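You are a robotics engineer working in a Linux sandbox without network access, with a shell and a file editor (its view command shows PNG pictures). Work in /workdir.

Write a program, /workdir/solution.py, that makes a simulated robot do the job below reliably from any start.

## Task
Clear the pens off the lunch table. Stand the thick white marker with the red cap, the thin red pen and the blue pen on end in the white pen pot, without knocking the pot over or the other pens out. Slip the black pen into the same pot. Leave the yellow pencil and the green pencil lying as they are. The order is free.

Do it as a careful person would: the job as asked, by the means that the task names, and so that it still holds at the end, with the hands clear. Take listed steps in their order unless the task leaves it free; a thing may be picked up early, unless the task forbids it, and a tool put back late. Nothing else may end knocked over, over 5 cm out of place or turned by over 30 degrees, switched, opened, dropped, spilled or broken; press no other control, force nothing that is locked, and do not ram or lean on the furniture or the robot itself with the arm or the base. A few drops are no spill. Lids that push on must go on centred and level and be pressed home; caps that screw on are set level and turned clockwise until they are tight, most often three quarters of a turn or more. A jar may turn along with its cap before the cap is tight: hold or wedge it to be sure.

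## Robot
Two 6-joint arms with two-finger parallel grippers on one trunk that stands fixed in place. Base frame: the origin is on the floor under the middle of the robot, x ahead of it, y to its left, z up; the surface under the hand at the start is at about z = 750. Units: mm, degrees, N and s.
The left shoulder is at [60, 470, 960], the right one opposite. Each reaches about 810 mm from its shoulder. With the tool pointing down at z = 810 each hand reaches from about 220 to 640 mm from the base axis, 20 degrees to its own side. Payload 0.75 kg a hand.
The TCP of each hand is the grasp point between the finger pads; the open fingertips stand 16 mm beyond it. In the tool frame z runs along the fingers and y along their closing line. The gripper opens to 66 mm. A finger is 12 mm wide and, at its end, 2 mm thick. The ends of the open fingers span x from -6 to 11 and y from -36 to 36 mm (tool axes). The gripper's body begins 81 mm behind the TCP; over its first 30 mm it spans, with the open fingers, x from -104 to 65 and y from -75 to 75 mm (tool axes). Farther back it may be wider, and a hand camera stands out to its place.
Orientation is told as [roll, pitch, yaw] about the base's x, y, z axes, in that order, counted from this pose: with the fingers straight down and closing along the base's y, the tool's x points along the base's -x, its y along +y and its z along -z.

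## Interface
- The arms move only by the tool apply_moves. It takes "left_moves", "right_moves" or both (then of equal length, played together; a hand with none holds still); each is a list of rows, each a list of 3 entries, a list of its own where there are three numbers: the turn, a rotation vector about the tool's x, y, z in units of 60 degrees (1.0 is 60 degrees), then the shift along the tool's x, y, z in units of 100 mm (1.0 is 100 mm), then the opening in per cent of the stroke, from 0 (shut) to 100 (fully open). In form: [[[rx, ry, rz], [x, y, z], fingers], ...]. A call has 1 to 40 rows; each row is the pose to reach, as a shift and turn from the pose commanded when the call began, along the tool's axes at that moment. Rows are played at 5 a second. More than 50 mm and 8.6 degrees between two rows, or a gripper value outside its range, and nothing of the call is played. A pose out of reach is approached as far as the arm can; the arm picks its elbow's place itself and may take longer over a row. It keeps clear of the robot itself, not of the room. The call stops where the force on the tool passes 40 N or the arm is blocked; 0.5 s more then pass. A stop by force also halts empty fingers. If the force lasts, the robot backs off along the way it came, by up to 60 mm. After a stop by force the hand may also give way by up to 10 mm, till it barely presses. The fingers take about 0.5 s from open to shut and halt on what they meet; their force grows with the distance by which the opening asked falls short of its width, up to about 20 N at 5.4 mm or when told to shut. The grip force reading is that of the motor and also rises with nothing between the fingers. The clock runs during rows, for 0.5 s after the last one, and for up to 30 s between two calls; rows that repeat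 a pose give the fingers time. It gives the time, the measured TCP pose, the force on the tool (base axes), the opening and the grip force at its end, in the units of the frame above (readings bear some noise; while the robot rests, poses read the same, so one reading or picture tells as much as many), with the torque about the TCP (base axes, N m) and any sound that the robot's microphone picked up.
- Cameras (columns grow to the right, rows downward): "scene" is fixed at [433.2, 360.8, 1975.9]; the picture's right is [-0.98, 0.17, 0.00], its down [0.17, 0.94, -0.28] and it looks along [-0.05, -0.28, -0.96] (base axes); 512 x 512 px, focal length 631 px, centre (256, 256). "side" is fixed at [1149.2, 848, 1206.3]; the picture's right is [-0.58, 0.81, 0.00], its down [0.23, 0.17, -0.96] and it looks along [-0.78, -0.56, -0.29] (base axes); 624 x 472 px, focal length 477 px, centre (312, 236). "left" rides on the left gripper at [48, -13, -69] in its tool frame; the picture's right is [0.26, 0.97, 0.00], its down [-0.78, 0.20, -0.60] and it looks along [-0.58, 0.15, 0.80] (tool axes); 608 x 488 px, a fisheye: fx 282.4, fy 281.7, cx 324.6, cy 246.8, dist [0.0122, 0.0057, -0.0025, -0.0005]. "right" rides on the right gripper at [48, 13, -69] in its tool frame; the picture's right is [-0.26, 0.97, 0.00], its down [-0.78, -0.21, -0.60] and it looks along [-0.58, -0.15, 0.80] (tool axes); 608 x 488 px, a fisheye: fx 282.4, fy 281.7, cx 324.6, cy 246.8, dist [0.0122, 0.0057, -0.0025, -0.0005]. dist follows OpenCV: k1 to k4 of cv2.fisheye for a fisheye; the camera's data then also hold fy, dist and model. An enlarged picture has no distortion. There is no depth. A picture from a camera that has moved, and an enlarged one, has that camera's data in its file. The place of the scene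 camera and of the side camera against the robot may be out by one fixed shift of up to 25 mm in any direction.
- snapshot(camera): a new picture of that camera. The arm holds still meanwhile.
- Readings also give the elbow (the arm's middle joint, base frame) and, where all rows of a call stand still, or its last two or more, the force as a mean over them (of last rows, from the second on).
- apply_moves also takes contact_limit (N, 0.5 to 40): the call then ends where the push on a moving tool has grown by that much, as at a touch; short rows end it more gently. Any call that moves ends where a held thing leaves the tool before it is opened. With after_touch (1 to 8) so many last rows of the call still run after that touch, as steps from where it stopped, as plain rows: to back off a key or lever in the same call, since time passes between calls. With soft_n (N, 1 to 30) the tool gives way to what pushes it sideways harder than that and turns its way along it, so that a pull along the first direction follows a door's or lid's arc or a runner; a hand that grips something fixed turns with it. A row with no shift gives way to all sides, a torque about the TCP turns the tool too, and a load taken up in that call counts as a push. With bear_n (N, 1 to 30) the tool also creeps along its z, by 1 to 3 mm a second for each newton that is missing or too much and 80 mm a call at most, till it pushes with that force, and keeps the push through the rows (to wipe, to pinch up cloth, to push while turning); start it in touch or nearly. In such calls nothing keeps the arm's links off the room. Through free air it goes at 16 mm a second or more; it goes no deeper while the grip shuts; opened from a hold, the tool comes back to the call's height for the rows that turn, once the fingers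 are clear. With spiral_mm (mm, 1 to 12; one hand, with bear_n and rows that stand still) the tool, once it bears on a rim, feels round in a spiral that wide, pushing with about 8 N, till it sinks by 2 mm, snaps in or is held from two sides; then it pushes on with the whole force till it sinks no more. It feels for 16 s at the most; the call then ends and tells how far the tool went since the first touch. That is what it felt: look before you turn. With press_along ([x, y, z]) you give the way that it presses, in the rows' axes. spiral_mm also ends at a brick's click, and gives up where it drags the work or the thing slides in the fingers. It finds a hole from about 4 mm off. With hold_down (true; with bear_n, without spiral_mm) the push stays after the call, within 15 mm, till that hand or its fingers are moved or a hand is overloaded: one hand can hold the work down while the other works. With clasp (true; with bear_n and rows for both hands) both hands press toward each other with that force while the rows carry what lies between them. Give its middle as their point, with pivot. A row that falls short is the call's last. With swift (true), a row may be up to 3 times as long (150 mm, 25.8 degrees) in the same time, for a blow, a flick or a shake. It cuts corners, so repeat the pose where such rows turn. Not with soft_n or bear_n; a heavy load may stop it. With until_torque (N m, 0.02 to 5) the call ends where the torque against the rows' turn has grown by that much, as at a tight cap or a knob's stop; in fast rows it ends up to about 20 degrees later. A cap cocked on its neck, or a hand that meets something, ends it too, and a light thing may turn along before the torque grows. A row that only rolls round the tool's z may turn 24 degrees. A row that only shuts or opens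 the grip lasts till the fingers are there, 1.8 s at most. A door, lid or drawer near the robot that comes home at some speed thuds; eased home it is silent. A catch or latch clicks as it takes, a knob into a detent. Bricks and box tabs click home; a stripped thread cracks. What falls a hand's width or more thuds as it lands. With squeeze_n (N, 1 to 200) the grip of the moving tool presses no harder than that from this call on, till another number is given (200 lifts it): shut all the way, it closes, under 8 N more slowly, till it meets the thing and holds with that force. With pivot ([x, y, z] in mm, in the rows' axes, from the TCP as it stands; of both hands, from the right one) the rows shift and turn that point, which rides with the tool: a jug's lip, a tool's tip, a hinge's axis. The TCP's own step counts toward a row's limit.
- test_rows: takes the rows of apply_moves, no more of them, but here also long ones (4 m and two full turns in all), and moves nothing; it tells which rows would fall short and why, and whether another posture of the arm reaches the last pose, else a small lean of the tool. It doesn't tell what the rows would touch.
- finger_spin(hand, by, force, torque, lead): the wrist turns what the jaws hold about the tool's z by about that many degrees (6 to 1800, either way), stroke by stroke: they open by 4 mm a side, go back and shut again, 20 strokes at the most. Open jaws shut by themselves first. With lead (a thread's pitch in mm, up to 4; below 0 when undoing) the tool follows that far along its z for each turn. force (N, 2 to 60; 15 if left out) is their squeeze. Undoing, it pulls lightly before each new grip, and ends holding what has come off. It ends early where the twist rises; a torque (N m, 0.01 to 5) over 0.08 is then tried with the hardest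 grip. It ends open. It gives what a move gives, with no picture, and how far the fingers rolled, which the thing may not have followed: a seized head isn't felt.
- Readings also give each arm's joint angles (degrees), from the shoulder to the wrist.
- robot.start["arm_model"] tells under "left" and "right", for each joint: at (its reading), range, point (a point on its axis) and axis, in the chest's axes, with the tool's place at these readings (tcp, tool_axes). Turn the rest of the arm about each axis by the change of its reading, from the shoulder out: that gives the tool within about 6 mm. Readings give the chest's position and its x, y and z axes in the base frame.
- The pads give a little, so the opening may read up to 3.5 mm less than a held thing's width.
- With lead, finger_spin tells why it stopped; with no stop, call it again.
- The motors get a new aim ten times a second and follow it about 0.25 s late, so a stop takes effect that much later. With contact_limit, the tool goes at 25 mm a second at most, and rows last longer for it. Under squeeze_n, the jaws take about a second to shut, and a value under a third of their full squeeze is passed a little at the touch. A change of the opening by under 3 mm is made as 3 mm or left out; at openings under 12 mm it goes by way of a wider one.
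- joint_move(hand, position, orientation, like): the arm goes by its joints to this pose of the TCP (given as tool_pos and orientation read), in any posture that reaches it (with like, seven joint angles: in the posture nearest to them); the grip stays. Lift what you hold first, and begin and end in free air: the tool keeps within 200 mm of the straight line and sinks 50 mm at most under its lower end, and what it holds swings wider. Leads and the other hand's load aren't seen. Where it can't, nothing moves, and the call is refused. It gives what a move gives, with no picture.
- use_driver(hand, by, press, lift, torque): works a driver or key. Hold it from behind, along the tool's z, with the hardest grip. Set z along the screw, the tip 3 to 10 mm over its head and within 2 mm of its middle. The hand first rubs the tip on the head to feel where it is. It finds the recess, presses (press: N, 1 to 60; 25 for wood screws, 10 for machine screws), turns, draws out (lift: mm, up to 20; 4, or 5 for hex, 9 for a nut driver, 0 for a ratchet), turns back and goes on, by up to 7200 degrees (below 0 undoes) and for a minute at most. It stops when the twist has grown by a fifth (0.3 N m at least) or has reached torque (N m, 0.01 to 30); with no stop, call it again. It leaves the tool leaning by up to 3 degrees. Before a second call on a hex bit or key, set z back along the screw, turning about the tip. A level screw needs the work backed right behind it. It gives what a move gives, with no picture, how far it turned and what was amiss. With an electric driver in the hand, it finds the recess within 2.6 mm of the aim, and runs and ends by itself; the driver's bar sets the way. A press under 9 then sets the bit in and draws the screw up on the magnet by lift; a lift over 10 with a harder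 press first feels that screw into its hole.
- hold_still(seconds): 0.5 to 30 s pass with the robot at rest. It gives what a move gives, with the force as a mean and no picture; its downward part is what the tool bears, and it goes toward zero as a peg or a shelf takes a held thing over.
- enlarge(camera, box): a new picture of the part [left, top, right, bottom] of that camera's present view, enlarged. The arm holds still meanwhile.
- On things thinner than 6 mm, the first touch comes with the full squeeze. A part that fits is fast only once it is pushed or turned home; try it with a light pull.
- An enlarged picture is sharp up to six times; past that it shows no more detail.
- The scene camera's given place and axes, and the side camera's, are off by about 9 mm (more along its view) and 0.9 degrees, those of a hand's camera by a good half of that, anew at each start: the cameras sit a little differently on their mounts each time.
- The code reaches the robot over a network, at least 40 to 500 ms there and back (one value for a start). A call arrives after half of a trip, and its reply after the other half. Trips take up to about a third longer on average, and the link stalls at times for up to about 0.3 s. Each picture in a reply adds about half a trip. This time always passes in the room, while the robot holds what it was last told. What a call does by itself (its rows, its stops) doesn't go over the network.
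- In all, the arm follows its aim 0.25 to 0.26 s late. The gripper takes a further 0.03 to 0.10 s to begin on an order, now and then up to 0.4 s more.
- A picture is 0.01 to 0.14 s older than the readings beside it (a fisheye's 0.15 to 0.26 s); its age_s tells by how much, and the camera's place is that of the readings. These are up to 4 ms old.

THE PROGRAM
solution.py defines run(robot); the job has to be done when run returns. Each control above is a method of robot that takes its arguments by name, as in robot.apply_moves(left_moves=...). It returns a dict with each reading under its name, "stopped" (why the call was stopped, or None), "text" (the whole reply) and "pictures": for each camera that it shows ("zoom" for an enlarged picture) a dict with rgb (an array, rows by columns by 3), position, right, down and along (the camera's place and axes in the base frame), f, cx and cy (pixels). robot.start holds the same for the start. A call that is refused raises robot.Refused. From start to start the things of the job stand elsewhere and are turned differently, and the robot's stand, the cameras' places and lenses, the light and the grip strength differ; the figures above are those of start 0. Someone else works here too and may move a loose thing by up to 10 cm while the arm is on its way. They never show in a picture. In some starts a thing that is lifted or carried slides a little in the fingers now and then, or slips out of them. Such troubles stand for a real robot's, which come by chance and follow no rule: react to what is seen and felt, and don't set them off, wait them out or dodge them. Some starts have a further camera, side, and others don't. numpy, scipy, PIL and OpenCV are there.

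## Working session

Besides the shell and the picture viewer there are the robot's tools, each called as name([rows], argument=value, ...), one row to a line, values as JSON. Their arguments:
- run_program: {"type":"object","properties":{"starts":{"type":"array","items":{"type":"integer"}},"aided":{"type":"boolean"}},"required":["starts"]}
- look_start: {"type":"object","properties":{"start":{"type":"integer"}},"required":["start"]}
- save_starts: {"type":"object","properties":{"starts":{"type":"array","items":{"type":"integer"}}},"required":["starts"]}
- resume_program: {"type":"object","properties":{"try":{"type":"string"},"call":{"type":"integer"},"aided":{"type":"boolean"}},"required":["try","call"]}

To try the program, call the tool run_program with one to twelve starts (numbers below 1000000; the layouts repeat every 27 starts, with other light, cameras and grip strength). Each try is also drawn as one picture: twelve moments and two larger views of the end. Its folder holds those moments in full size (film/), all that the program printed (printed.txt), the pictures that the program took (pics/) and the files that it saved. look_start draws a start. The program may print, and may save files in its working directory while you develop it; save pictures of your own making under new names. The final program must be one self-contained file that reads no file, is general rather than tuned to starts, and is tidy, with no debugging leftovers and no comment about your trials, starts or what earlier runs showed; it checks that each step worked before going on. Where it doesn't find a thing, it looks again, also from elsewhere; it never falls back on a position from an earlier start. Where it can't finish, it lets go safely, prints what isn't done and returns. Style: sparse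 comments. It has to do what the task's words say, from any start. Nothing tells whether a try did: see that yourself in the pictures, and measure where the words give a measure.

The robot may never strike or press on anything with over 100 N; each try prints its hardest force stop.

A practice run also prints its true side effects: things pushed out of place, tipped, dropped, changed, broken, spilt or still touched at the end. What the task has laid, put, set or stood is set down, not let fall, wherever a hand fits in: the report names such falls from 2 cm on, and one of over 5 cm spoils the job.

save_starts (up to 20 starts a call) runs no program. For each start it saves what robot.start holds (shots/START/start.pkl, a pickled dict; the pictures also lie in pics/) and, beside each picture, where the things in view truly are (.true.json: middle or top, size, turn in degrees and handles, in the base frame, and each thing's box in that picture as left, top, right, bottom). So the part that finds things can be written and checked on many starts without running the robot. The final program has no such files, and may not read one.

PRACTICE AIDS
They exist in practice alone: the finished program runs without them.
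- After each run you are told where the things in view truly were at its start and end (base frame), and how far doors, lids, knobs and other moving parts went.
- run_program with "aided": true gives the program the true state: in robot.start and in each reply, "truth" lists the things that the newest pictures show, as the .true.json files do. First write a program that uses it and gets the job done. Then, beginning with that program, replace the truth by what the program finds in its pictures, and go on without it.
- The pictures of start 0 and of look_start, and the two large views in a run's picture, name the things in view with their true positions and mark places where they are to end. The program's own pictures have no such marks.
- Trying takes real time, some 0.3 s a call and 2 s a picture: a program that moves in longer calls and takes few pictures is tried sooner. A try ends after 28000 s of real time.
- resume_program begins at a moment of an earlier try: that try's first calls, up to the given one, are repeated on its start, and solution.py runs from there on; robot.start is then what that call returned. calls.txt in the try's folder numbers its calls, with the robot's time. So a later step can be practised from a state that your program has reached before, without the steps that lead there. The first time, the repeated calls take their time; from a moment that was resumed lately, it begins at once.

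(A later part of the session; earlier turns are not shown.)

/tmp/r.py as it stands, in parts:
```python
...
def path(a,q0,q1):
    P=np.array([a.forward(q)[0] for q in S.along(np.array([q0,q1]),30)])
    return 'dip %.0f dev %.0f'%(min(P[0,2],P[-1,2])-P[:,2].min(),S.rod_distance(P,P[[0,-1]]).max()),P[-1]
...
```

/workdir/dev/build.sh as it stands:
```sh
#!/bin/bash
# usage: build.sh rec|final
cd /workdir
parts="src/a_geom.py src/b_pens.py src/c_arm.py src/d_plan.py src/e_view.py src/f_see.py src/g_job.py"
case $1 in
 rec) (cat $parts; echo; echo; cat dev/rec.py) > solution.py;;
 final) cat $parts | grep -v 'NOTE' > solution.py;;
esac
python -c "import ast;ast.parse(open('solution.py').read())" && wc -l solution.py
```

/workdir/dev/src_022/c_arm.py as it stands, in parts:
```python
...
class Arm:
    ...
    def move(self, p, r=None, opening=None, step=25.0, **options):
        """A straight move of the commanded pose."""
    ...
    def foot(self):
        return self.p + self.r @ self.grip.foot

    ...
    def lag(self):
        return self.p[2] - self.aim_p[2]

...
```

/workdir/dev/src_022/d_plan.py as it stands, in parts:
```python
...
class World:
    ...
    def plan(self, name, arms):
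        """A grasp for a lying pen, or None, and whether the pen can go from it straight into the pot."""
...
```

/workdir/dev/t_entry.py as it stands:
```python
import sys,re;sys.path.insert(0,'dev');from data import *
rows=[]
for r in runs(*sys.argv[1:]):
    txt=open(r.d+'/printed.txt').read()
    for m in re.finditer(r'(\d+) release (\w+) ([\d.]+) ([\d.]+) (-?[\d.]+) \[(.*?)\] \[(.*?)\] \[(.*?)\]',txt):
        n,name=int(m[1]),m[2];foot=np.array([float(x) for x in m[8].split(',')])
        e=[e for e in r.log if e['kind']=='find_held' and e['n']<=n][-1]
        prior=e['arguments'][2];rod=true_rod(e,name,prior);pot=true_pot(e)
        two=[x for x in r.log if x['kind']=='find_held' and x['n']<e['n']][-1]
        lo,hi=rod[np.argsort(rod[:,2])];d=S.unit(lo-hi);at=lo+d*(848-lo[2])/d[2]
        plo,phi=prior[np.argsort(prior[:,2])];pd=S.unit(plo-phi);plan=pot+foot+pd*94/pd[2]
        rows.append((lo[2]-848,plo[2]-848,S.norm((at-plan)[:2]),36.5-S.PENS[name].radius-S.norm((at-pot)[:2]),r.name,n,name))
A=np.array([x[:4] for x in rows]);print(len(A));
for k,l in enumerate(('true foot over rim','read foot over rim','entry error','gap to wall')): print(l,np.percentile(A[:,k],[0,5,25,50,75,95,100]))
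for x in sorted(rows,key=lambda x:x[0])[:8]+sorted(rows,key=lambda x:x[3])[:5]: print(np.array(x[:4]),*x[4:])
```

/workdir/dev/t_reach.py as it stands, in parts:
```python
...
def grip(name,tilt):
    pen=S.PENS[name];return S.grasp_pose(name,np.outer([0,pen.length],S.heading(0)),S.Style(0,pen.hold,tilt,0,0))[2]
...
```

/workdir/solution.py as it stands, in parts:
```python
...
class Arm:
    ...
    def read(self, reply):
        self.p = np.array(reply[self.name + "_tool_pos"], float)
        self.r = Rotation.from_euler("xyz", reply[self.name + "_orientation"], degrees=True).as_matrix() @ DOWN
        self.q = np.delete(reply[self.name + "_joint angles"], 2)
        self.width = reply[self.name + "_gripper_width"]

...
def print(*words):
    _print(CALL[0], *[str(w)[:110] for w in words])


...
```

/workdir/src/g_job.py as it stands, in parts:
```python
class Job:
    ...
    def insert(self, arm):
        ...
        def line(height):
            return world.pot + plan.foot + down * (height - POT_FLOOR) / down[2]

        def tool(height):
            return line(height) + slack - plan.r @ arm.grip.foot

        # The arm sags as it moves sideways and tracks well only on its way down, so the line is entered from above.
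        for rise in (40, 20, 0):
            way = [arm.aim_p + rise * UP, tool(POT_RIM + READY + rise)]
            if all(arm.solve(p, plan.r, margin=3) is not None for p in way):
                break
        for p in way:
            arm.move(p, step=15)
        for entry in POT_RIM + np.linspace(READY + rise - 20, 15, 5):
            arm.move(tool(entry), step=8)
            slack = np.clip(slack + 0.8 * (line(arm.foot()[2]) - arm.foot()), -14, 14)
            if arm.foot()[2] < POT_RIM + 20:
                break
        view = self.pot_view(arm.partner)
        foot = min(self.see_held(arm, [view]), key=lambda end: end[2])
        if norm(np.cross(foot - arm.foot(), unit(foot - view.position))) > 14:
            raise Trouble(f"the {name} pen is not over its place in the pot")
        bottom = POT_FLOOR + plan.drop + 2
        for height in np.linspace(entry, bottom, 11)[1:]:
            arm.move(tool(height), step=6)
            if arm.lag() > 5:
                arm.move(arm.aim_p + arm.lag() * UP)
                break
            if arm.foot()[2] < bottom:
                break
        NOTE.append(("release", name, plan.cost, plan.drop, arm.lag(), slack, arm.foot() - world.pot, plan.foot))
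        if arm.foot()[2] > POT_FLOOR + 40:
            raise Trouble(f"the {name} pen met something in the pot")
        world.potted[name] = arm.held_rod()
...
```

run_program(starts=[2051,2030,2032,2031,2028,2038,2027,2042], aided=true)

```text
start 2051: the program ran to its end; ended at 564 s after 390 calls; force stops 1, the hardest at 40 N; side effects: none; picture: runs/022_start2051/film.png
truly, at the start (base frame, mm): marker pen middle [680.0, 267.0, 759.0], turned 60.0 degrees; pot of pens top [504.0, 47.0, 754.0], turned -132.0 degrees; pen middle [567.0, 166.0, 755.0], turned 167.0 degrees; pen middle [478.0, -228.0, 755.0], turned -81.0 degrees; pen middle [604.0, -87.0, 755.0], turned -27.0 degrees; pen pot middle [504.0, 47.0, 799.0], turned -132.0 degrees
truly, at the end (base frame, mm): marker pen middle [511.0, 33.0, 818.0], turned 103.0 degrees; pot of pens top [504.0, 47.0, 754.0], turned -132.0 degrees; pen middle [513.0, 60.0, 815.0], turned -14.0 degrees; pen middle [503.0, 60.0, 813.0], turned 36.0 degrees; pen middle [499.0, 37.0, 823.0], turned 11.0 degrees; pen pot middle [504.0, 47.0, 799.0], turned -132.0 degrees; paper cup middle [550.0, -700.0, 806.0], turned 90.0 degrees
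10 plan black right (1, 60, 28, 8, 28) False 5.5 
57 plan marker left (0, 18.0, 20, -8, -28) True 4.9 
82 REFUSED [ 27.  53.   0.  34. -13.  73.  62.] [ 34.  25.   0.  68.  54.  48. 109.] [ 498.   28. 1091.] it found no way there; nothing moved
82 Looking again: it found no way there; nothing moved.
106 lean marker 5.9 [-3, 4, 157] 123.9 
123 release marker 4.6 0.0 -2.4 [1, 10, 0] [-1, 25, 3] [-2, 18, 4] true low 1
150 plan red left (0, 28.0, 20, -8, 0) True 1.3 
188 lean red 6.6 [7, 9, 165] 115.3 
205 release red 7.8 0.0 -2.9 [-9, 0, 0] [-29, 14, 3] [-23, 13, 4] true low 4
233 plan blue right (0, 28.0, 10, 0, 0) True 1.3 
238 camera right [0, -2, 6] [-2, 0, 0] 0.6 
267 lean blue 1.1 [-12, 13, 165] 108.6 
285 release blue 7.5 5.0 -0.6 [-7, 0, 0] [-29, -2, 10] [-25, -4, 4] true low -1
311 plan black right (0, 28.0, 10, 0, 0) True 1.3 
344 lean black 0.5 [-8, 9, 158] 114.8 
363 release black 9.8 0.0 1.1 [-2, 0, 0] [-17, -14, 7] [-18, -15, 4] true low -1
389 The marker and the three pens stand in the pot.
calls 389 pictures 90 t [563.5]

start 2030: the program ran to its end; ended at 446 s after 340 calls; force stops 0; side effects: none; picture: runs/022_start2030/film.png
truly, at the start (base frame, mm): marker pen middle [564.0, 287.0, 759.0], turned -95.0 degrees; pot of pens top [585.0, 33.0, 754.0], turned 152.0 degrees; pen middle [520.0, 113.0, 755.0], turned 178.0 degrees; pen middle [515.0, -322.0, 755.0], turned -37.0 degrees; pen middle [428.0, -98.0, 755.0], turned -162.0 degrees; pen pot middle [585.0, 33.0, 799.0], turned 152.0 degrees
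truly, at the end (base frame, mm): marker pen middle [593.0, 56.0, 822.0], turned -49.0 degrees; pot of pens top [585.0, 33.0, 754.0], turned 152.0 degrees; pen middle [591.0, 29.0, 813.0], turned -62.0 degrees; pen middle [584.0, 37.0, 816.0], turned 21.0 degrees; pen middle [581.0, 29.0, 819.0], turned 64.0 degrees; pen pot middle [585.0, 33.0, 799.0], turned 152.0 degrees
11 plan red left (0, 28.0, 10, 0, 0) True 2.0 
35 REFUSED [43. 19.  0. 66. -7. 68. 44.] [ 33.  34.   0.  60.  61.  31. 111.] [ 589.   25. 1094.] it found no way there; nothing moved
35 Looking again: it found no way there; nothing moved.
55 lean red 2.6 [7, 8, 161] 113.5 
72 release red 0.5 0.0 -2.9 [-2, 8, 0] [-10, 22, 3] [-9, 15, 4] true low -1
99 plan marker left (0, 18.0, 10, 0, 0) True 1.0 
134 lean marker 0.6 [3, -5, 157] 117.6 
153 release marker 10.2 0.0 -1.0 [0, 2, 0] [13, 11, 5] [12, 12, 4] true low 0
181 plan blue right (0, 28.0, 0, 0, 0) True 3.1 
215 lean blue 2.8 [-18, 13, 166] 104.6 
234 release blue 9.2 10.0 -8.7 [-2, 0, 0] [-23, -11, 7] [-23, -10, 4] true low -1
260 plan black right (0, 28.0, 0, 0, 0) True 4.3 
294 lean black 2.8 [-4, 0, 151] 117.8 
313 release black 5.2 0.0 -1.2 [0, -3, 0] [-11, -21, 5] [-11, -21, 4] true low -1
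339 The marker and the three pens stand in the pot.
calls 339 pictures 78 t [446.1]

start 2032: the program ran to its end; ended at 497 s after 343 calls; force stops 0; side effects: none; picture: runs/022_start2032/film.png
truly, at the start (base frame, mm): marker pen middle [686.0, 238.0, 759.0], turned -66.0 degrees; pot of pens top [476.0, 18.0, 754.0], turned 137.0 degrees; pen middle [504.0, 135.0, 755.0], turned -10.0 degrees; pen middle [510.0, -265.0, 755.0], turned -7.0 degrees; pen middle [471.0, -123.0, 755.0], turned -149.0 degrees; pen pot middle [476.0, 18.0, 799.0], turned 137.0 degrees
truly, at the end (base frame, mm): marker pen middle [474.0, -1.0, 821.0], turned 123.0 degrees; pot of pens top [476.0, 18.0, 754.0], turned 137.0 degrees; pen middle [496.0, 2.0, 822.0], turned -90.0 degrees; pen middle [476.0, 19.0, 817.0], turned 2.0 degrees; pen middle [487.0, 22.0, 813.0], turned 73.0 degrees; pen pot middle [476.0, 18.0, 799.0], turned 137.0 degrees; paper cup middle [550.0, -700.0, 806.0], turned 90.0 degrees
11 plan black right (0, 28.0, 20, 0, 0) True 0.0 
45 lean black 1.6 [-1, 2, 160] 115.2 
62 release black 0.2 0.0 -1.3 [2, -7, 0] [-5, -21, 4] [-4, -18, 4] true low -1
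90 plan marker left (0, 18.0, 28, 0, 0) True 0.9 
128 lean marker 3.2 [-10, -12, 156] 122.4 
146 release marker 10.9 0.0 1.2 [2, 4, 0] [-16, 8, 7] [-18, 7, 4] true low -1
174 plan red left (0, 28.0, 0, 8, 14) True 5.0 
217 lean red 3.5 [3, 0, 167] 106.7 
236 release red 13.0 10.0 -5.5 [-1, 2, 0] [13, 3, 10] [14, 4, 4] true low 6
264 plan blue right (0, 28.0, 10, 0, 0) True 1.0 
298 lean blue 1.1 [-11, 2, 163] 112.1 
317 release blue 15.0 0.0 -1.4 [-2, 1, 0] [-28, 4, 4] [-28, 2, 4] true low -1
343 The marker and the three pens stand in the pot.
calls 343 pictures 74 t [496.4]

start 2031: the program ran to its end; ended at 454 s after 380 calls; force stops 1, the hardest at 40 N; side effects: none; picture: runs/022_start2031/film.png
truly, at the start (base frame, mm): marker pen middle [638.0, 299.0, 759.0], turned -18.0 degrees; pot of pens top [507.0, 61.0, 754.0], turned 28.0 degrees; pen middle [609.0, 39.0, 755.0], turned 100.0 degrees; pen middle [636.0, -188.0, 755.0], turned -97.0 degrees; pen middle [447.0, -117.0, 755.0], turned -95.0 degrees; pen pot middle [507.0, 61.0, 799.0], turned 28.0 degrees
truly, at the end (base frame, mm): marker pen middle [530.0, 56.0, 821.0], turned 103.0 degrees; pot of pens top [507.0, 61.0, 754.0], turned 28.0 degrees; pen middle [513.0, 56.0, 813.0], turned -72.0 degrees; pen middle [494.0, 73.0, 816.0], turned 72.0 degrees; pen middle [505.0, 68.0, 813.0], turned 79.0 degrees; pen pot middle [507.0, 61.0, 799.0], turned 28.0 degrees; paper cup middle [450.0, -800.0, 806.0], turned 90.0 degrees
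10 plan red left (0, 28.0, 36, 8, -14) True 8.6 
53 lean red 3.5 [0, 5, 156] 128.0 
70 release red 0.6 0.0 -3.5 [0, 6, 0] [-5, 22, 2] [-5, 18, 4] true low -1
98 plan black right (0, 28.0, 10, 0, 0) True 1.6 
132 lean black 2.6 [9, 0, 160] 114.0 
151 release black 4.1 0.0 -2.6 [-1, -1, 0] [-14, -13, 3] [-14, -13, 4] true low -1
177 plan marker left (0, 18.0, 20, 0, 0) True 0.0 
212 lean marker 4.5 [7, 5, 161] 119.8 
231 release marker 16.6 0.0 -2.7 [2, 1, 0] [18, 16, 3] [16, 15, 4] true low -1
258 plan blue right (0, 28.0, 10, -8, 0) True 3.0 
274 Looking again: stopped in row 1 (right hand): the force on the tool passed its limit at 40 N (the readings are
296 plan blue right (0, 28.0, 20, -8, 0) True 4.9 
335 lean blue 2.2 [6, 3, 163] 114.7 
354 release blue 12.1 0.0 -1.4 [1, -3, 0] [-19, -6, 5] [-21, -4, 4] true low -1
380 The marker and the three pens stand in the pot.
calls 380 pictures 85 t [454.3]

start 2028: the program ran to its end; ended at 430 s after 357 calls; force stops 0; side effects: none; picture: runs/022_start2028/film.png
truly, at the start (base frame, mm): marker pen middle [398.0, 256.0, 759.0], turned 150.0 degrees; pot of pens top [574.0, 18.0, 754.0], turned -148.0 degrees; pen middle [397.0, 44.0, 755.0], turned 167.0 degrees; pen middle [546.0, -323.0, 755.0], turned -127.0 degrees; pen middle [418.0, -190.0, 755.0], turned 128.0 degrees; pen pot middle [574.0, 18.0, 799.0], turned -148.0 degrees
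truly, at the end (base frame, mm): marker pen middle [565.0, 29.0, 816.0], turned -112.0 degrees; pot of pens top [574.0, 18.0, 754.0], turned -148.0 degrees; pen middle [581.0, 32.0, 816.0], turned -6.0 degrees; pen middle [583.0, 17.0, 817.0], turned 83.0 degrees; pen middle [573.0, 15.0, 819.0], turned 78.0 degrees; pen pot middle [574.0, 18.0, 799.0], turned -148.0 degrees
13 plan red left (0, 28.0, 10, 0, 0) True 1.0 
26 Looking again: the red pen is not where it was seen.
36 plan red left (0, 28.0, 20, 0, 0) True 1.6 
72 lean red 6.1 [-9, -5, 159] 119.6 
90 release red 0.0 0.0 2.2 [-1, 1, 0] [-11, 6, 8] [-14, 6, 4] true low -1
118 plan marker left (0, 18.0, 10, 0, -14) True 2.6 
153 lean marker 0.2 [-2, -8, 164] 113.1 
172 release marker 9.2 0.0 0.6 [-2, -1, 0] [-17, -9, 7] [-17, -8, 4] true low -1
201 plan blue right (0, 28.0, 0, 0, 0) True 3.1 
234 lean blue 2.5 [-3, 6, 165] 107.4 
253 release blue 12.7 10.0 -9.2 [-1, -2, 0] [0, -25, 7] [2, -24, 4] true low 1
279 plan black right (0, 28.0, 0, 0, 0) True 2.7 
314 lean black 1.3 [-5, 9, 155] 115.3 
331 release black 14.7 0.0 -5.4 [-1, -9, 0] [-9, -31, 0] [-8, -24, 4] true low 0
357 The marker and the three pens stand in the pot.
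calls 357 pictures 82 t [430.1]

start 2038: the program ran to its end; ended at 396 s after 337 calls; force stops 0; side effects: none; picture: runs/022_start2038/film.png
truly, at the start (base frame, mm): marker pen middle [356.0, 268.0, 759.0], turned -81.0 degrees; pot of pens top [402.0, 59.0, 754.0], turned -3.0 degrees; pen middle [513.0, 182.0, 755.0], turned -170.0 degrees; pen middle [536.0, -258.0, 755.0], turned 171.0 degrees; pen middle [581.0, -27.0, 755.0], turned -73.0 degrees; pen pot middle [402.0, 59.0, 799.0], turned -3.0 degrees
truly, at the end (base frame, mm): marker pen middle [417.0, 48.0, 819.0], turned 91.0 degrees; pot of pens top [402.0, 59.0, 754.0], turned -3.0 degrees; pen middle [401.0, 53.0, 813.0], turned -92.0 degrees; pen middle [402.0, 67.0, 816.0], turned 11.0 degrees; pen middle [397.0, 59.0, 819.0], turned 30.0 degrees; pen pot middle [402.0, 59.0, 799.0], turned -3.0 degrees
10 plan red left (0, 28.0, 0, 0, 0) True 2.0 
46 lean red 2.7 [-8, 5, 157] 120.2 
65 release red 0.5 0.0 -1.2 [0, 2, 0] [-1, 19, 5] [-1, 19, 4] true low -1
93 plan marker left (0, 18.0, 20, 0, 0) True 0.0 
129 lean marker 3.5 [-3, -2, 158] 124.4 
148 release marker 10.9 0.0 0.3 [1, 1, 0] [14, 15, 6] [14, 17, 4] true low -1
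176 plan blue right (0, 28.0, 20, 0, 0) True 0.0 
209 lean blue 4.0 [-1, 3, 162] 117.3 
226 release blue 11.2 0.0 1.1 [-8, 0, 0] [-30, 1, 7] [-27, 1, 4] true low -1
254 plan black right (0, 28.0, 28, -15, -14) True 8.9 
291 lean black 3.0 [-11, -1, 153] 129.0 
309 release black 4.2 0.0 -3.2 [-2, 1, 0] [-20, -1, 3] [-20, -1, 4] true low -2
337 The marker and the three pens stand in the pot.
calls 337 pictures 72 t [395.5]

start 2027: the program ran to its end; ended at 556 s after 444 calls; force stops 0; side effects: none; picture: runs/022_start2027/film.png
truly, at the start (base frame, mm): marker pen middle [581.0, 393.0, 759.0], turned -36.0 degrees; pot of pens top [649.0, 145.0, 754.0], turned -177.0 degrees; pen middle [523.0, 251.0, 755.0], turned -13.0 degrees; pen middle [453.0, -210.0, 755.0], turned 149.0 degrees; pen middle [630.0, -64.0, 755.0], turned -20.0 degrees; pen pot middle [649.0, 145.0, 799.0], turned -177.0 degrees
truly, at the end (base frame, mm): marker pen middle [659.0, 137.0, 819.0], turned 114.0 degrees; pot of pens top [648.0, 147.0, 754.0], turned -177.0 degrees; pen middle [638.0, 135.0, 815.0], turned -63.0 degrees; pen middle [642.0, 145.0, 817.0], turned -68.0 degrees; pen middle [652.0, 150.0, 818.0], turned -83.0 degrees; pen pot middle [648.0, 147.0, 799.0], turned -177.0 degrees; paper cup middle [500.0, -750.0, 806.0], turned 90.0 degrees
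11 plan red left (0, 28.0, 0, 0, 0) True 2.0 
50 lean red 5.3 [-11, -17, 146] 126.6 
69 release red 0.3 0.0 0.6 [-1, 2, 0] [-2, 14, 6] [-1, 17, 4] true low -1
97 plan marker left (0, 18.0, 10, 0, 0) True 1.0 
130 lean marker 3.7 [-7, -6, 136] 140.5 
149 release marker 5.1 0.0 4.0 [-1, 3, 0] [8, 13, 10] [7, 13, 4] true low -1
177 plan blue right (0, 60, 20, 0, 0) False 0.0 
228 plan blue left (0, 28.0, 10, 0, 0) True 1.1 
262 lean blue 8.8 [7, 12, 140] 136.6 
278 release blue 11.6 0.0 0.6 [1, 12, 0] [0, 37, 6] [-2, 30, 4] true low -2
306 plan black right (1, 60, 45, 8, 42) False 12.7 
363 plan black left (0, 28.0, 10, 0, 0) True 1.0 
397 lean black 8.3 [17, -7, 137] 137.9 
416 release black 9.7 0.0 -0.8 [0, 2, 0] [15, 23, 5] [14, 23, 4] true low -2
444 The marker and the three pens stand in the pot.
calls 444 pictures 98 t [555.6]

start 2042: the program ran to its end; ended at 556 s after 444 calls; force stops 1, the hardest at 40 N; side effects: none; picture: runs/022_start2042/film.png
truly, at the start (base frame, mm): marker pen middle [667.0, 159.0, 759.0], turned 129.0 degrees; pot of pens top [569.0, 15.0, 754.0], turned 130.0 degrees; pen middle [622.0, 98.0, 755.0], turned -47.0 degrees; pen middle [505.0, -246.0, 755.0], turned -123.0 degrees; pen middle [384.0, 1.0, 755.0], turned -26.0 degrees; pen pot middle [569.0, 15.0, 799.0], turned 130.0 degrees
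truly, at the end (base frame, mm): marker pen middle [579.0, 19.0, 816.0], turned -100.0 degrees; pot of pens top [569.0, 15.0, 754.0], turned 131.0 degrees; pen middle [576.0, -1.0, 816.0], turned 3.0 degrees; pen middle [565.0, 24.0, 822.0], turned 21.0 degrees; pen middle [568.0, 14.0, 824.0], turned 34.0 degrees; pen pot middle [569.0, 15.0, 799.0], turned 131.0 degrees; shift list middle [283.0, -636.0, 750.0], its own corners [[359.0, -802.0, 750.0], [464.0, -620.0, 750.0], [207.0, -471.0, 751.0], [102.0, -653.0, 750.0]], 100% lying open
10 plan red left (1, 60, 28, 0, -14) False 5.4 
18 Looking again: the red pen lies too far from where it was expected.
28 plan red left (1, 60, 36, 0, 0) False 5.7 
71 plan marker left (1, 60, 36, 8, 0) False 3.5 
118 plan marker right (0, 18.0, 0, 0, 0) True 2.0 
152 lean marker 1.7 [3, -5, 156] 118.6 
169 release marker 1.6 0.0 -0.1 [-1, -7, 0] [-9, -16, 6] [-8, -13, 4] true low -1
196 plan red left (0, 28.0, 10, 0, 0) True 1.0 
234 lean red 3.1 [4, 9, 159] 116.8 
250 release red 8.7 0.0 -3.7 [-9, 1, 0] [-33, 2, 2] [-26, 1, 4] true low 0
279 plan blue right (0, 28.0, 0, 0, 0) True 2.0 
311 lean blue 3.6 [5, -14, 152] 118.9 
329 release blue 9.6 0.0 -1.4 [-4, 0, 0] [-23, 5, 5] [-22, 4, 4] true low -1
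357 plan black right (0, 28.0, 0, -8, 0) True 3.3 
397 lean black 2.8 [1, -10, 157] 115.5 
416 release black 14.0 5.0 -3.6 [-2, 0, 0] [-12, -6, 7] [-13, -6, 4] true low -1
444 The marker and the three pens stand in the pot.
calls 444 pictures 107 t [555.6]
```

```bash
cd /workdir; python dev/t_entry.py '022_*'; echo; python dev/t_entry.py 020_start2051 019_start2030 020_start2032 020_start2031 019_start2028 020_start2038 019_start2027 019_start2042
```

```text
32
true foot over rim [-1.9  1.2  6.3  9.2 12.9 19.1 19.9]
read foot over rim [ 1.1  4.7  8.2  9.8 13.6 19.3 19.5]
entry error [ 0.5  1.1  2.8  4.3  6.1  9.8 12.8]
gap to wall [ 1.9  8.6 13.8 19.8 22.5 28.7 30.7]
[-1.9  1.1  3.9 24.5] 022_start2051 285 blue
[ 1.2  3.7  2.3 10.5] 022_start2032 146 marker
[ 1.3  5.6  2.9 29.8] 022_start2042 416 black
[ 4.2  8.3  1.  17.7] 022_start2027 149 marker
[ 5.3  7.8  5.7 14. ] 022_start2028 253 blue
[ 5.3  8.1  5.6 22.3] 022_start2030 234 blue
[ 5.9  8.8  8.  18.4] 022_start2027 69 red
[ 6.3  7.9 11.9 27.8] 022_start2027 416 black
[8.3 8.1 7.5 1.9] 022_start2032 236 red
[16.8 18.   6.6  8.5] 022_start2051 123 marker
[8.7 8.7 7.6 8.7] 022_start2030 153 marker
[ 1.2  3.7  2.3 10.5] 022_start2032 146 marker
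[ 9.7 10.7  7.4 11.3] 022_start2038 148 marker

32
true foot over rim [-20.2 -19.9 -15.4   2.5   7.3  11.4  11.7]
read foot over rim [-19.8 -19.2 -12.6   7.    8.5  10.4  10.9]
entry error [ 1.2  2.2  4.6  6.8 10.1 13.2 14.7]
gap to wall [-2.  -0.   9.5 14.6 19.7 27.  28.1]
[-20.2 -19.2  14.7  -2. ] 020_start2051 112 marker
[-19.9 -19.8   7.9  14.6] 019_start2030 71 red
[-19.8 -18.3   6.6   4.2] 020_start2032 143 marker
[-18.9 -19.2  13.2   8.8] 020_start2051 189 red
[-18.9 -18.4  12.3   8.5] 020_start2031 69 red
[-17.8 -16.2  12.    6.5] 019_start2028 101 marker
[-16.4 -15.7   9.9  16.6] 019_start2042 250 red
[-15.9 -13.5  10.5  14.5] 020_start2038 219 blue
[-20.2 -19.2  14.7  -2. ] 020_start2051 112 marker
[ 6.3  8.5 13.1 -0.4] 020_start2032 307 blue
[4.3 8.3 9.9 0.3] 019_start2027 456 black
[-19.8 -18.3   6.6   4.2] 020_start2032 143 marker
[-17.8 -16.2  12.    6.5] 019_start2028 101 marker
```

```bash
cd /workdir; python - <<'E'
import sys;sys.path.insert(0,'dev');from sub import *
sub('src/g_job.py',
("""            return line(height) + slack - plan.r @ arm.grip.foot

""","""            return line(height) + slack - plan.r @ arm.grip.foot

        def sink(height, step):
            arm.move(tool(height), step=step)
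            slack[:] = np.clip(slack + 0.8 * (line(arm.foot()[2]) - arm.foot()), -14, 14)

"""),
("""            arm.move(tool(entry), step=8)
            slack = np.clip(slack + 0.8 * (line(arm.foot()[2]) - arm.foot()), -14, 14)
""","""            sink(entry, 8)
"""),
("""            arm.move(tool(height), step=6)
            if arm.lag() > 5:""","""            sink(height, 6)
            if arm.lag() > 5:"""))
E
dev/build.sh rec; sed -n '/def insert(self/,/def deliver/p' src/g_job.py
```

```text
1317 solution.py
    def insert(self, arm):
        world, name = self.world, arm.grip.name
        self.brought.add(name)
        plan = self.line_up(arm)
        down, slack = plan.r @ arm.grip.down, np.zeros(3)

        def line(height):
            return world.pot + plan.foot + down * (height - POT_FLOOR) / down[2]

        def tool(height):
            return line(height) + slack - plan.r @ arm.grip.foot

        def sink(height, step):
            arm.move(tool(height), step=step)
            slack[:] = np.clip(slack + 0.8 * (line(arm.foot()[2]) - arm.foot()), -14, 14)

        # The arm sags as it moves sideways and tracks well only on its way down, so the line is entered from above.
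        for rise in (40, 20, 0):
            way = [arm.aim_p + rise * UP, tool(POT_RIM + READY + rise)]
            if all(arm.solve(p, plan.r, margin=3) is not None for p in way):
                break
        for p in way:
            arm.move(p, step=15)
        for entry in POT_RIM + np.linspace(READY + rise - 20, 15, 5):
            sink(entry, 8)
            if arm.foot()[2] < POT_RIM + 20:
                break
        view = self.pot_view(arm.partner)
        foot = min(self.see_held(arm, [view]), key=lambda end: end[2])
        if norm(np.cross(foot - arm.foot(), unit(foot - view.position))) > 14:
            raise Trouble(f"the {name} pen is not over its place in the pot")
        bottom = POT_FLOOR + plan.drop + 2
        for height in np.linspace(entry, bottom, 11)[1:]:
            sink(height, 6)
            if arm.lag() > 5:
                arm.move(arm.aim_p + arm.lag() * UP)
                break
            if arm.foot()[2] < bottom:
                break
        NOTE.append(("release", name, plan.cost, plan.drop, arm.lag(), slack, arm.foot() - world.pot, plan.foot))
        if arm.foot()[2] > POT_FLOOR + 40:
            raise Trouble(f"the {name} pen met something in the pot")
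        world.potted[name] = arm.held_rod()
        arm.let_go(2 * PENS[name].radius + RELEASE)
        arm.move(arm.aim_p + 80 * UP, step=15)
        arm.move(arm.aim_p + 40 * UP - 40 * plan.r[:, 2])

    def deliver(self, arm):
```

run_program(starts=[2051,2032,2028,2027,2042,2037], aided=true)

```text
start 2051: the program ran to its end; ended at 556 s after 386 calls; force stops 0; side effects: none; picture: runs/023_start2051/film.png
truly, at the start (base frame, mm): marker pen middle [680.0, 267.0, 759.0], turned 60.0 degrees; pot of pens top [504.0, 47.0, 754.0], turned -132.0 degrees; pen middle [567.0, 166.0, 755.0], turned 167.0 degrees; pen middle [478.0, -228.0, 755.0], turned -81.0 degrees; pen middle [604.0, -87.0, 755.0], turned -27.0 degrees; pen pot middle [504.0, 47.0, 799.0], turned -132.0 degrees
truly, at the end (base frame, mm): marker pen middle [510.0, 30.0, 820.0], turned 121.0 degrees; pot of pens top [504.0, 46.0, 754.0], turned -131.0 degrees; pen middle [496.0, 39.0, 813.0], turned -96.0 degrees; pen middle [523.0, 34.0, 820.0], turned -67.0 degrees; pen middle [498.0, 66.0, 817.0], turned 38.0 degrees; pen pot middle [504.0, 46.0, 799.0], turned -131.0 degrees; paper cup middle [550.0, -700.0, 806.0], turned 90.0 degrees
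10 plan black right (1, 60, 28, 8, 28) False 5.5 
56 plan marker left (0, 18.0, 28, -8, -28) True 5.2 
81 REFUSED [ 29.  49.   0.  44. -22.  65.  69.] [ 36.  28.   0.  59.  40.  55. 122.] [ 499.   27. 1093.] it found no way there; nothing moved
81 Looking again: it found no way there; nothing moved.
105 lean marker 5.7 [-4, 4, 154] 127.8 
120 release marker 5.1 0.0 -4.4 [1, 4, 0] [-8, 18, 1] [-7, 17, 4] true low -1
147 plan red left (0, 28.0, 20, -8, 0) True 1.3 
185 lean red 7.4 [5, 5, 161] 118.9 
202 release red 6.6 0.0 -3.7 [0, 4, 0] [-2, 26, 2] [-3, 27, 4] true low 3
230 plan blue right (0, 28.0, 10, 0, 0) True 1.3 
235 camera right [0, -2, 6] [-3, -1, 1] 0.6 
263 lean blue 1.4 [-12, 15, 165] 108.1 
282 release blue 14.1 10.0 -8.0 [-2, 2, 0] [9, 14, 8] [9, 14, 4] true low -1
308 plan black right (0, 28.0, 10, 0, 0) True 1.3 
342 lean black 0.8 [-8, 11, 161] 112.4 
359 release black 13.8 0.0 3.6 [-4, -2, 0] [-25, 2, 9] [-27, 1, 4] true low -2
385 The marker and the three pens stand in the pot.
calls 385 pictures 90 t [556.2]

start 2032: the program ran to its end; ended at 529 s after 365 calls; force stops 0; side effects: none; picture: runs/023_start2032/film.png
truly, at the start (base frame, mm): marker pen middle [686.0, 238.0, 759.0], turned -66.0 degrees; pot of pens top [476.0, 18.0, 754.0], turned 137.0 degrees; pen middle [504.0, 135.0, 755.0], turned -10.0 degrees; pen middle [510.0, -265.0, 755.0], turned -7.0 degrees; pen middle [471.0, -123.0, 755.0], turned -149.0 degrees; pen pot middle [476.0, 18.0, 799.0], turned 137.0 degrees
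truly, at the end (base frame, mm): marker pen middle [478.0, 12.0, 815.0], turned 127.0 degrees; pot of pens top [476.0, 18.0, 754.0], turned 137.0 degrees; pen middle [470.0, -6.0, 821.0], turned -48.0 degrees; pen middle [464.0, 19.0, 822.0], turned 14.0 degrees; pen middle [490.0, 20.0, 813.0], turned 67.0 degrees; pen pot middle [476.0, 18.0, 799.0], turned 137.0 degrees; paper cup middle [550.0, -700.0, 806.0], turned 90.0 degrees
11 plan black right (0, 28.0, 20, 0, 0) True 0.0 
46 lean black 2.1 [-2, 1, 159] 117.5 
63 release black 0.3 0.0 -1.6 [2, -4, 0] [-4, -16, 4] [-4, -16, 4] true low -1
91 plan marker left (0, 18.0, 28, 0, 0) True 0.9 
129 lean marker 1.3 [-5, -11, 157] 123.0 
147 release marker 12.2 0.0 1.0 [1, 3, 0] [-15, 10, 7] [-15, 11, 4] true low -1
175 plan red left (0, 28.0, 0, 8, 14) True 5.3 
203 REFUSED [  33.   33.    0.   40.    6.   83. -147.] [ 35.  29.   0.  57.  41.  66. -78.] [ 473.   38. 1082.] it found no way there; nothing moved
203 Looking again: it found no way there; nothing moved.
238 lean red 3.2 [4, 1, 165] 109.8 
257 release red 17.2 10.0 -4.6 [1, 1, 0] [-23, -2, 11] [-23, -1, 4] true low 7
285 plan blue right (0, 28.0, 10, 0, 0) True 1.0 
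319 lean blue 0.2 [-10, 0, 160] 115.5 
338 release blue 16.6 0.0 -3.0 [-2, -1, 0] [-31, -2, 3] [-31, -3, 4] true low -1
364 The marker and the three pens stand in the pot.
calls 364 pictures 83 t [529.2]

start 2028: the program ran to its end; ended at 404 s after 331 calls; force stops 0; side effects: none; picture: runs/023_start2028/film.png
truly, at the start (base frame, mm): marker pen middle [398.0, 256.0, 759.0], turned 150.0 degrees; pot of pens top [574.0, 18.0, 754.0], turned -148.0 degrees; pen middle [397.0, 44.0, 755.0], turned 167.0 degrees; pen middle [546.0, -323.0, 755.0], turned -127.0 degrees; pen middle [418.0, -190.0, 755.0], turned 128.0 degrees; pen pot middle [574.0, 18.0, 799.0], turned -148.0 degrees
truly, at the end (base frame, mm): marker pen middle [578.0, 3.0, 818.0], turned 160.0 degrees; pot of pens top [572.0, 19.0, 754.0], turned -147.0 degrees; pen middle [578.0, 16.0, 813.0], turned -26.0 degrees; pen middle [596.0, 20.0, 822.0], turned -37.0 degrees; pen middle [584.0, 31.0, 815.0], turned -17.0 degrees; pen pot middle [572.0, 19.0, 799.0], turned -147.0 degrees
13 plan red left (0, 28.0, 10, 0, 0) True 1.0 
47 lean red 3.1 [-3, 0, 160] 116.0 
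63 release red 0.5 0.0 1.4 [-2, 2, 0] [-10, 13, 7] [-11, 15, 4] true low -1
91 plan marker left (0, 18.0, 10, 0, -14) True 2.6 
125 lean marker 7.4 [-12, 8, 162] 114.9 
142 release marker 12.9 0.0 -0.2 [-2, 0, 0] [-19, -6, 6] [-20, -5, 4] true low -1
171 plan blue right (0, 28.0, 0, 0, 0) True 3.2 
204 lean blue 2.9 [4, -2, 167] 104.2 
223 release blue 16.2 20.0 -7.2 [0, -2, 0] [5, 13, 19] [4, 12, 4] true low 12
250 plan black right (0, 28.0, 0, 0, 0) True 2.6 
286 lean black 2.7 [8, -1, 164] 105.9 
304 release black 16.2 15.0 -12.8 [1, 3, 0] [-3, 14, 17] [-1, 15, 4] true low 13
331 The marker and the three pens stand in the pot.
calls 331 pictures 70 t [404.4]

start 2027: the program ran to its end; ended at 594 s after 475 calls; force stops 0; side effects: none; picture: runs/023_start2027/film.png
truly, at the start (base frame, mm): marker pen middle [581.0, 393.0, 759.0], turned -36.0 degrees; pot of pens top [649.0, 145.0, 754.0], turned -177.0 degrees; pen middle [523.0, 251.0, 755.0], turned -13.0 degrees; pen middle [453.0, -210.0, 755.0], turned 149.0 degrees; pen middle [630.0, -64.0, 755.0], turned -20.0 degrees; pen pot middle [649.0, 145.0, 799.0], turned -177.0 degrees
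truly, at the end (base frame, mm): marker pen middle [658.0, 155.0, 822.0], turned -151.0 degrees; pot of pens top [647.0, 144.0, 754.0], turned -177.0 degrees; pen middle [648.0, 138.0, 813.0], turned -54.0 degrees; pen middle [642.0, 119.0, 818.0], turned -26.0 degrees; pen middle [641.0, 132.0, 817.0], turned -33.0 degrees; pen pot middle [647.0, 144.0, 799.0], turned -177.0 degrees; paper cup middle [500.0, -750.0, 806.0], turned 90.0 degrees
11 plan red left (0, 28.0, 0, 0, 0) True 2.0 
50 lean red 9.2 [-15, -5, 149] 126.6 
67 release red 3.0 0.0 0.4 [0, 5, 0] [-1, 20, 6] [-2, 22, 4] true low -2
95 plan marker left (0, 18.0, 10, 0, 0) True 1.0 
128 lean marker 5.2 [3, -20, 137] 139.1 
147 release marker 4.2 0.0 4.4 [1, 3, 0] [17, 5, 11] [14, 9, 4] true low -1
174 plan blue right (0, 60, 20, 0, 0) False 0.0 
225 plan blue left (0, 28.0, 10, 0, 0) True 1.1 
234 Looking again: the blue pen is not where it was seen.
256 plan blue left (0, 28.0, 20, 0, 0) True 2.3 
291 lean blue 5.8 [5, -10, 169] 107.7 
310 release blue 13.7 5.0 3.6 [-2, 3, 0] [-21, -1, 15] [-24, 1, 4] true low -1
338 plan black right (1, 60, 45, 8, 42) False 12.8 
394 plan black left (0, 28.0, 10, 0, 0) True 1.0 
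428 lean black 0.7 [3, -20, 164] 110.0 
447 release black 12.5 0.0 4.2 [-2, -2, 0] [-20, 0, 10] [-23, 1, 4] true low -1
475 The marker and the three pens stand in the pot.
calls 475 pictures 110 t [593.4]

start 2042: the program ran to its end; ended at 595 s after 476 calls; force stops 1, the hardest at 40 N; side effects: none; picture: runs/023_start2042/film.png
truly, at the start (base frame, mm): marker pen middle [667.0, 159.0, 759.0], turned 129.0 degrees; pot of pens top [569.0, 15.0, 754.0], turned 130.0 degrees; pen middle [622.0, 98.0, 755.0], turned -47.0 degrees; pen middle [505.0, -246.0, 755.0], turned -123.0 degrees; pen middle [384.0, 1.0, 755.0], turned -26.0 degrees; pen pot middle [569.0, 15.0, 799.0], turned 130.0 degrees
truly, at the end (base frame, mm): marker pen middle [574.0, 29.0, 818.0], turned -104.0 degrees; pot of pens top [569.0, 15.0, 754.0], turned 130.0 degrees; pen middle [575.0, 5.0, 813.0], turned -6.0 degrees; pen middle [560.0, 37.0, 822.0], turned 59.0 degrees; pen middle [563.0, 3.0, 822.0], turned 70.0 degrees; pen pot middle [569.0, 15.0, 799.0], turned 130.0 degrees; shift list middle [283.0, -636.0, 750.0], its own corners [[359.0, -802.0, 750.0], [464.0, -620.0, 750.0], [207.0, -471.0, 751.0], [102.0, -653.0, 750.0]], 100% lying open
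10 plan red left (1, 60, 28, 0, -14) False 5.4 
18 Looking again: the red pen lies too far from where it was expected.
28 plan red left (1, 60, 36, 0, 0) False 5.8 
72 plan marker left (1, 60, 36, 8, 0) False 3.5 
119 plan marker right (0, 18.0, 0, 0, 0) True 2.0 
153 lean marker 1.6 [6, -7, 157] 117.2 
170 release marker 2.3 0.0 1.3 [0, -3, 0] [-3, -12, 7] [-4, -15, 4] true low -1
197 plan red left (0, 28.0, 10, 0, 0) True 1.0 
235 lean red 3.8 [2, 9, 158] 117.7 
251 release red 6.1 0.0 -4.0 [-2, 0, 0] [-26, 0, 2] [-25, 1, 4] true low -2
280 plan blue right (0, 28.0, 0, 0, 0) True 2.0 
289 Looking again: the blue pen lies too far from where it was expected.
311 plan blue right (0, 28.0, 0, 0, 0) True 2.0 
344 lean blue 4.0 [4, -12, 152] 118.0 
362 release blue 10.4 0.0 -1.7 [-3, -1, 0] [-20, 6, 4] [-21, 6, 4] true low -1
389 plan black right (0, 28.0, 0, -8, 0) True 3.3 
431 lean black 1.6 [5, -8, 158] 112.5 
449 release black 18.1 0.0 -0.9 [0, -3, 0] [-13, -29, 5] [-13, -30, 4] true low -1
476 The marker and the three pens stand in the pot.
calls 476 pictures 119 t [595.0]

start 2037: the program ran to its end; ended at 555 s after 392 calls; force stops 0; side effects: none; picture: runs/023_start2037/film.png
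truly, at the start (base frame, mm): marker pen middle [421.0, 140.0, 759.0], turned -12.0 degrees; pot of pens top [586.0, -19.0, 754.0], turned 34.0 degrees; pen middle [473.0, -9.0, 755.0], turned -114.0 degrees; pen middle [568.0, -293.0, 755.0], turned 173.0 degrees; pen middle [655.0, -177.0, 755.0], turned 100.0 degrees; pen pot middle [586.0, -19.0, 799.0], turned 34.0 degrees
truly, at the end (base frame, mm): marker pen middle [588.0, -34.0, 819.0], turned 110.0 degrees; pot of pens top [586.0, -19.0, 754.0], turned 34.0 degrees; pen middle [590.0, -7.0, 814.0], turned 11.0 degrees; pen middle [575.0, -9.0, 816.0], turned 71.0 degrees; pen middle [611.0, -15.0, 824.0], turned 35.0 degrees; pen pot middle [586.0, -19.0, 799.0], turned 34.0 degrees
10 plan red right (0, 28.0, 10, 0, 0) True 1.0 
21 Looking again: the red pen is not where it was seen.
31 plan black right (1, 60, 28, -8, -28) False 5.2 
76 plan marker left (0, 18.0, 0, 0, 0) True 2.9 
111 lean marker 2.3 [5, 7, 149] 123.8 
130 release marker 0.1 0.0 4.5 [1, 2, 0] [-1, 8, 10] [-1, 10, 4] true low 0
158 plan red right (0, 28.0, 0, 0, 0) True 2.0 
190 lean red 7.8 [7, -3, 164] 109.0 
207 release red 13.5 10.0 -5.1 [-1, -2, 0] [-23, -7, 11] [-25, -8, 4] true low 7
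235 plan blue right (0, 28.0, 10, 0, 0) True 1.9 
267 lean blue 8.0 [3, -4, 162] 113.5 
286 release blue 9.8 0.0 -1.0 [1, -3, 0] [-18, -15, 5] [-18, -16, 4] true low -1
315 plan black right (0, 28.0, 10, 0, 0) True 1.0 
346 lean black 6.5 [6, -8, 162] 113.9 
363 release black 17.3 15.0 -4.5 [0, -3, 0] [11, -9, 16] [10, -11, 4] true low 13
392 The marker and the three pens stand in the pot.
calls 392 pictures 93 t [554.4]
```

```bash
cd /workdir; python dev/t_entry.py '023_*' | head -5; dev/build.sh final; cp solution.py dev/final_024.py; cp -r src dev/src_024
grep -n 'NOTE\|truth\|pickle\|open(' solution.py; awk 'length>120' solution.py | wc -l; grep -n '#' solution.py; grep -n 'print(' solution.py
python - <<'E'
import ast,re,collections
s=open('solution.py').read();t=ast.parse(s)
words=collections.Counter(re.findall(r'[A-Za-z_]\w*',s))
for n in ast.walk(t):
    if isinstance(n,(ast.FunctionDef,ast.ClassDef)) and words[n.name]<2: print('unused def',n.name)
    if isinstance(n,ast.FunctionDef):
        st={x.id for x in ast.walk(n) if isinstance(x,ast.Name) and isinstance(x.ctx,ast.Store)}|{a.arg for a in n.args.args}
        ld={x.id for x in ast.walk(n) if isinstance(x,ast.Name) and isinstance(x.ctx,ast.Load)}
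        if st-ld-{'_','self'}: print(n.name,st-ld-{'_','self'})
for n in t.body:
    if isinstance(n,ast.Assign):
        for x in ast.walk(n.targets[0]):
            if isinstance(x,ast.Name) and words[x.id]<2: print('unused',x.id)
E
grep -n -B3 -A1 '^def pen_template\|^Style = \|^class Job\|^def ramp\|^class Trouble\|^Pen = ' solution.py | head -60
```

```text
24
true foot over rim [ 2.2  2.4  6.2 11.8 16.5 18.5 19.1]
read foot over rim [ 6.6  7.3  7.9 13.2 18.  19.  19.1]
entry error [ 0.4  0.6  3.3  5.1  7.8 11.6 13. ]
gap to wall [ 1.6  3.5  8.1 15.9 18.3 26.  28.8]
1180 solution.py
0
795:        if name == "blue":  # Lit from above, its upright barrel can look black.
969:        # A pen that has not moved in this view, though the hand found it elsewhere, shows the scene camera's error.
1089:        # The arm sags as it moves sideways and tracks well only on its way down, so the line is entered from above.
1166:                print(f"Looking again: {trouble}.")
1174:            print("Not done. Not seen standing in the pot: " + ", ".join(self.unplaced()) + ".")
1176:            print("The marker and the three pens stand in the pot.")
72-    return np.array([picture["right"], picture["down"], picture["along"]], float)
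73-
74-
75:Pen = namedtuple("Pen", "length radius hold bands")
76-PENS = {
--
85-CLIP_FROM, RELEASE = 80.0, 12.0
86-
87-
88:class Trouble(Exception):
89-    """A step did not work out; the job looks again and plans anew."""
--
237-        raise Trouble("the table was not felt where it was expected")
238-
239-
240:Style = namedtuple("Style", "end spot tilt roll skew")
241-Grasp = namedtuple("Grasp", "cost arm p r grip style")
--
503-        return [q for _, _, q in pair]
504-
505-
506:def ramp(x, low, high):
507-    return np.clip((x - low) / (high - low), 0, 1)
--
577-    return (np.reshape(points, (-1, 1, 3)) + margin * np.vstack([np.eye(3), -np.eye(3)])).reshape(-1, 3)
578-
579-
580:def pen_template(pen):
581-    """For each colour, rows of place along the pen, offset across it and weight, which is negative off the pen."""
--
853-    return found
854-
855-
856:class Job:
857-    def __init__(self, robot):
```

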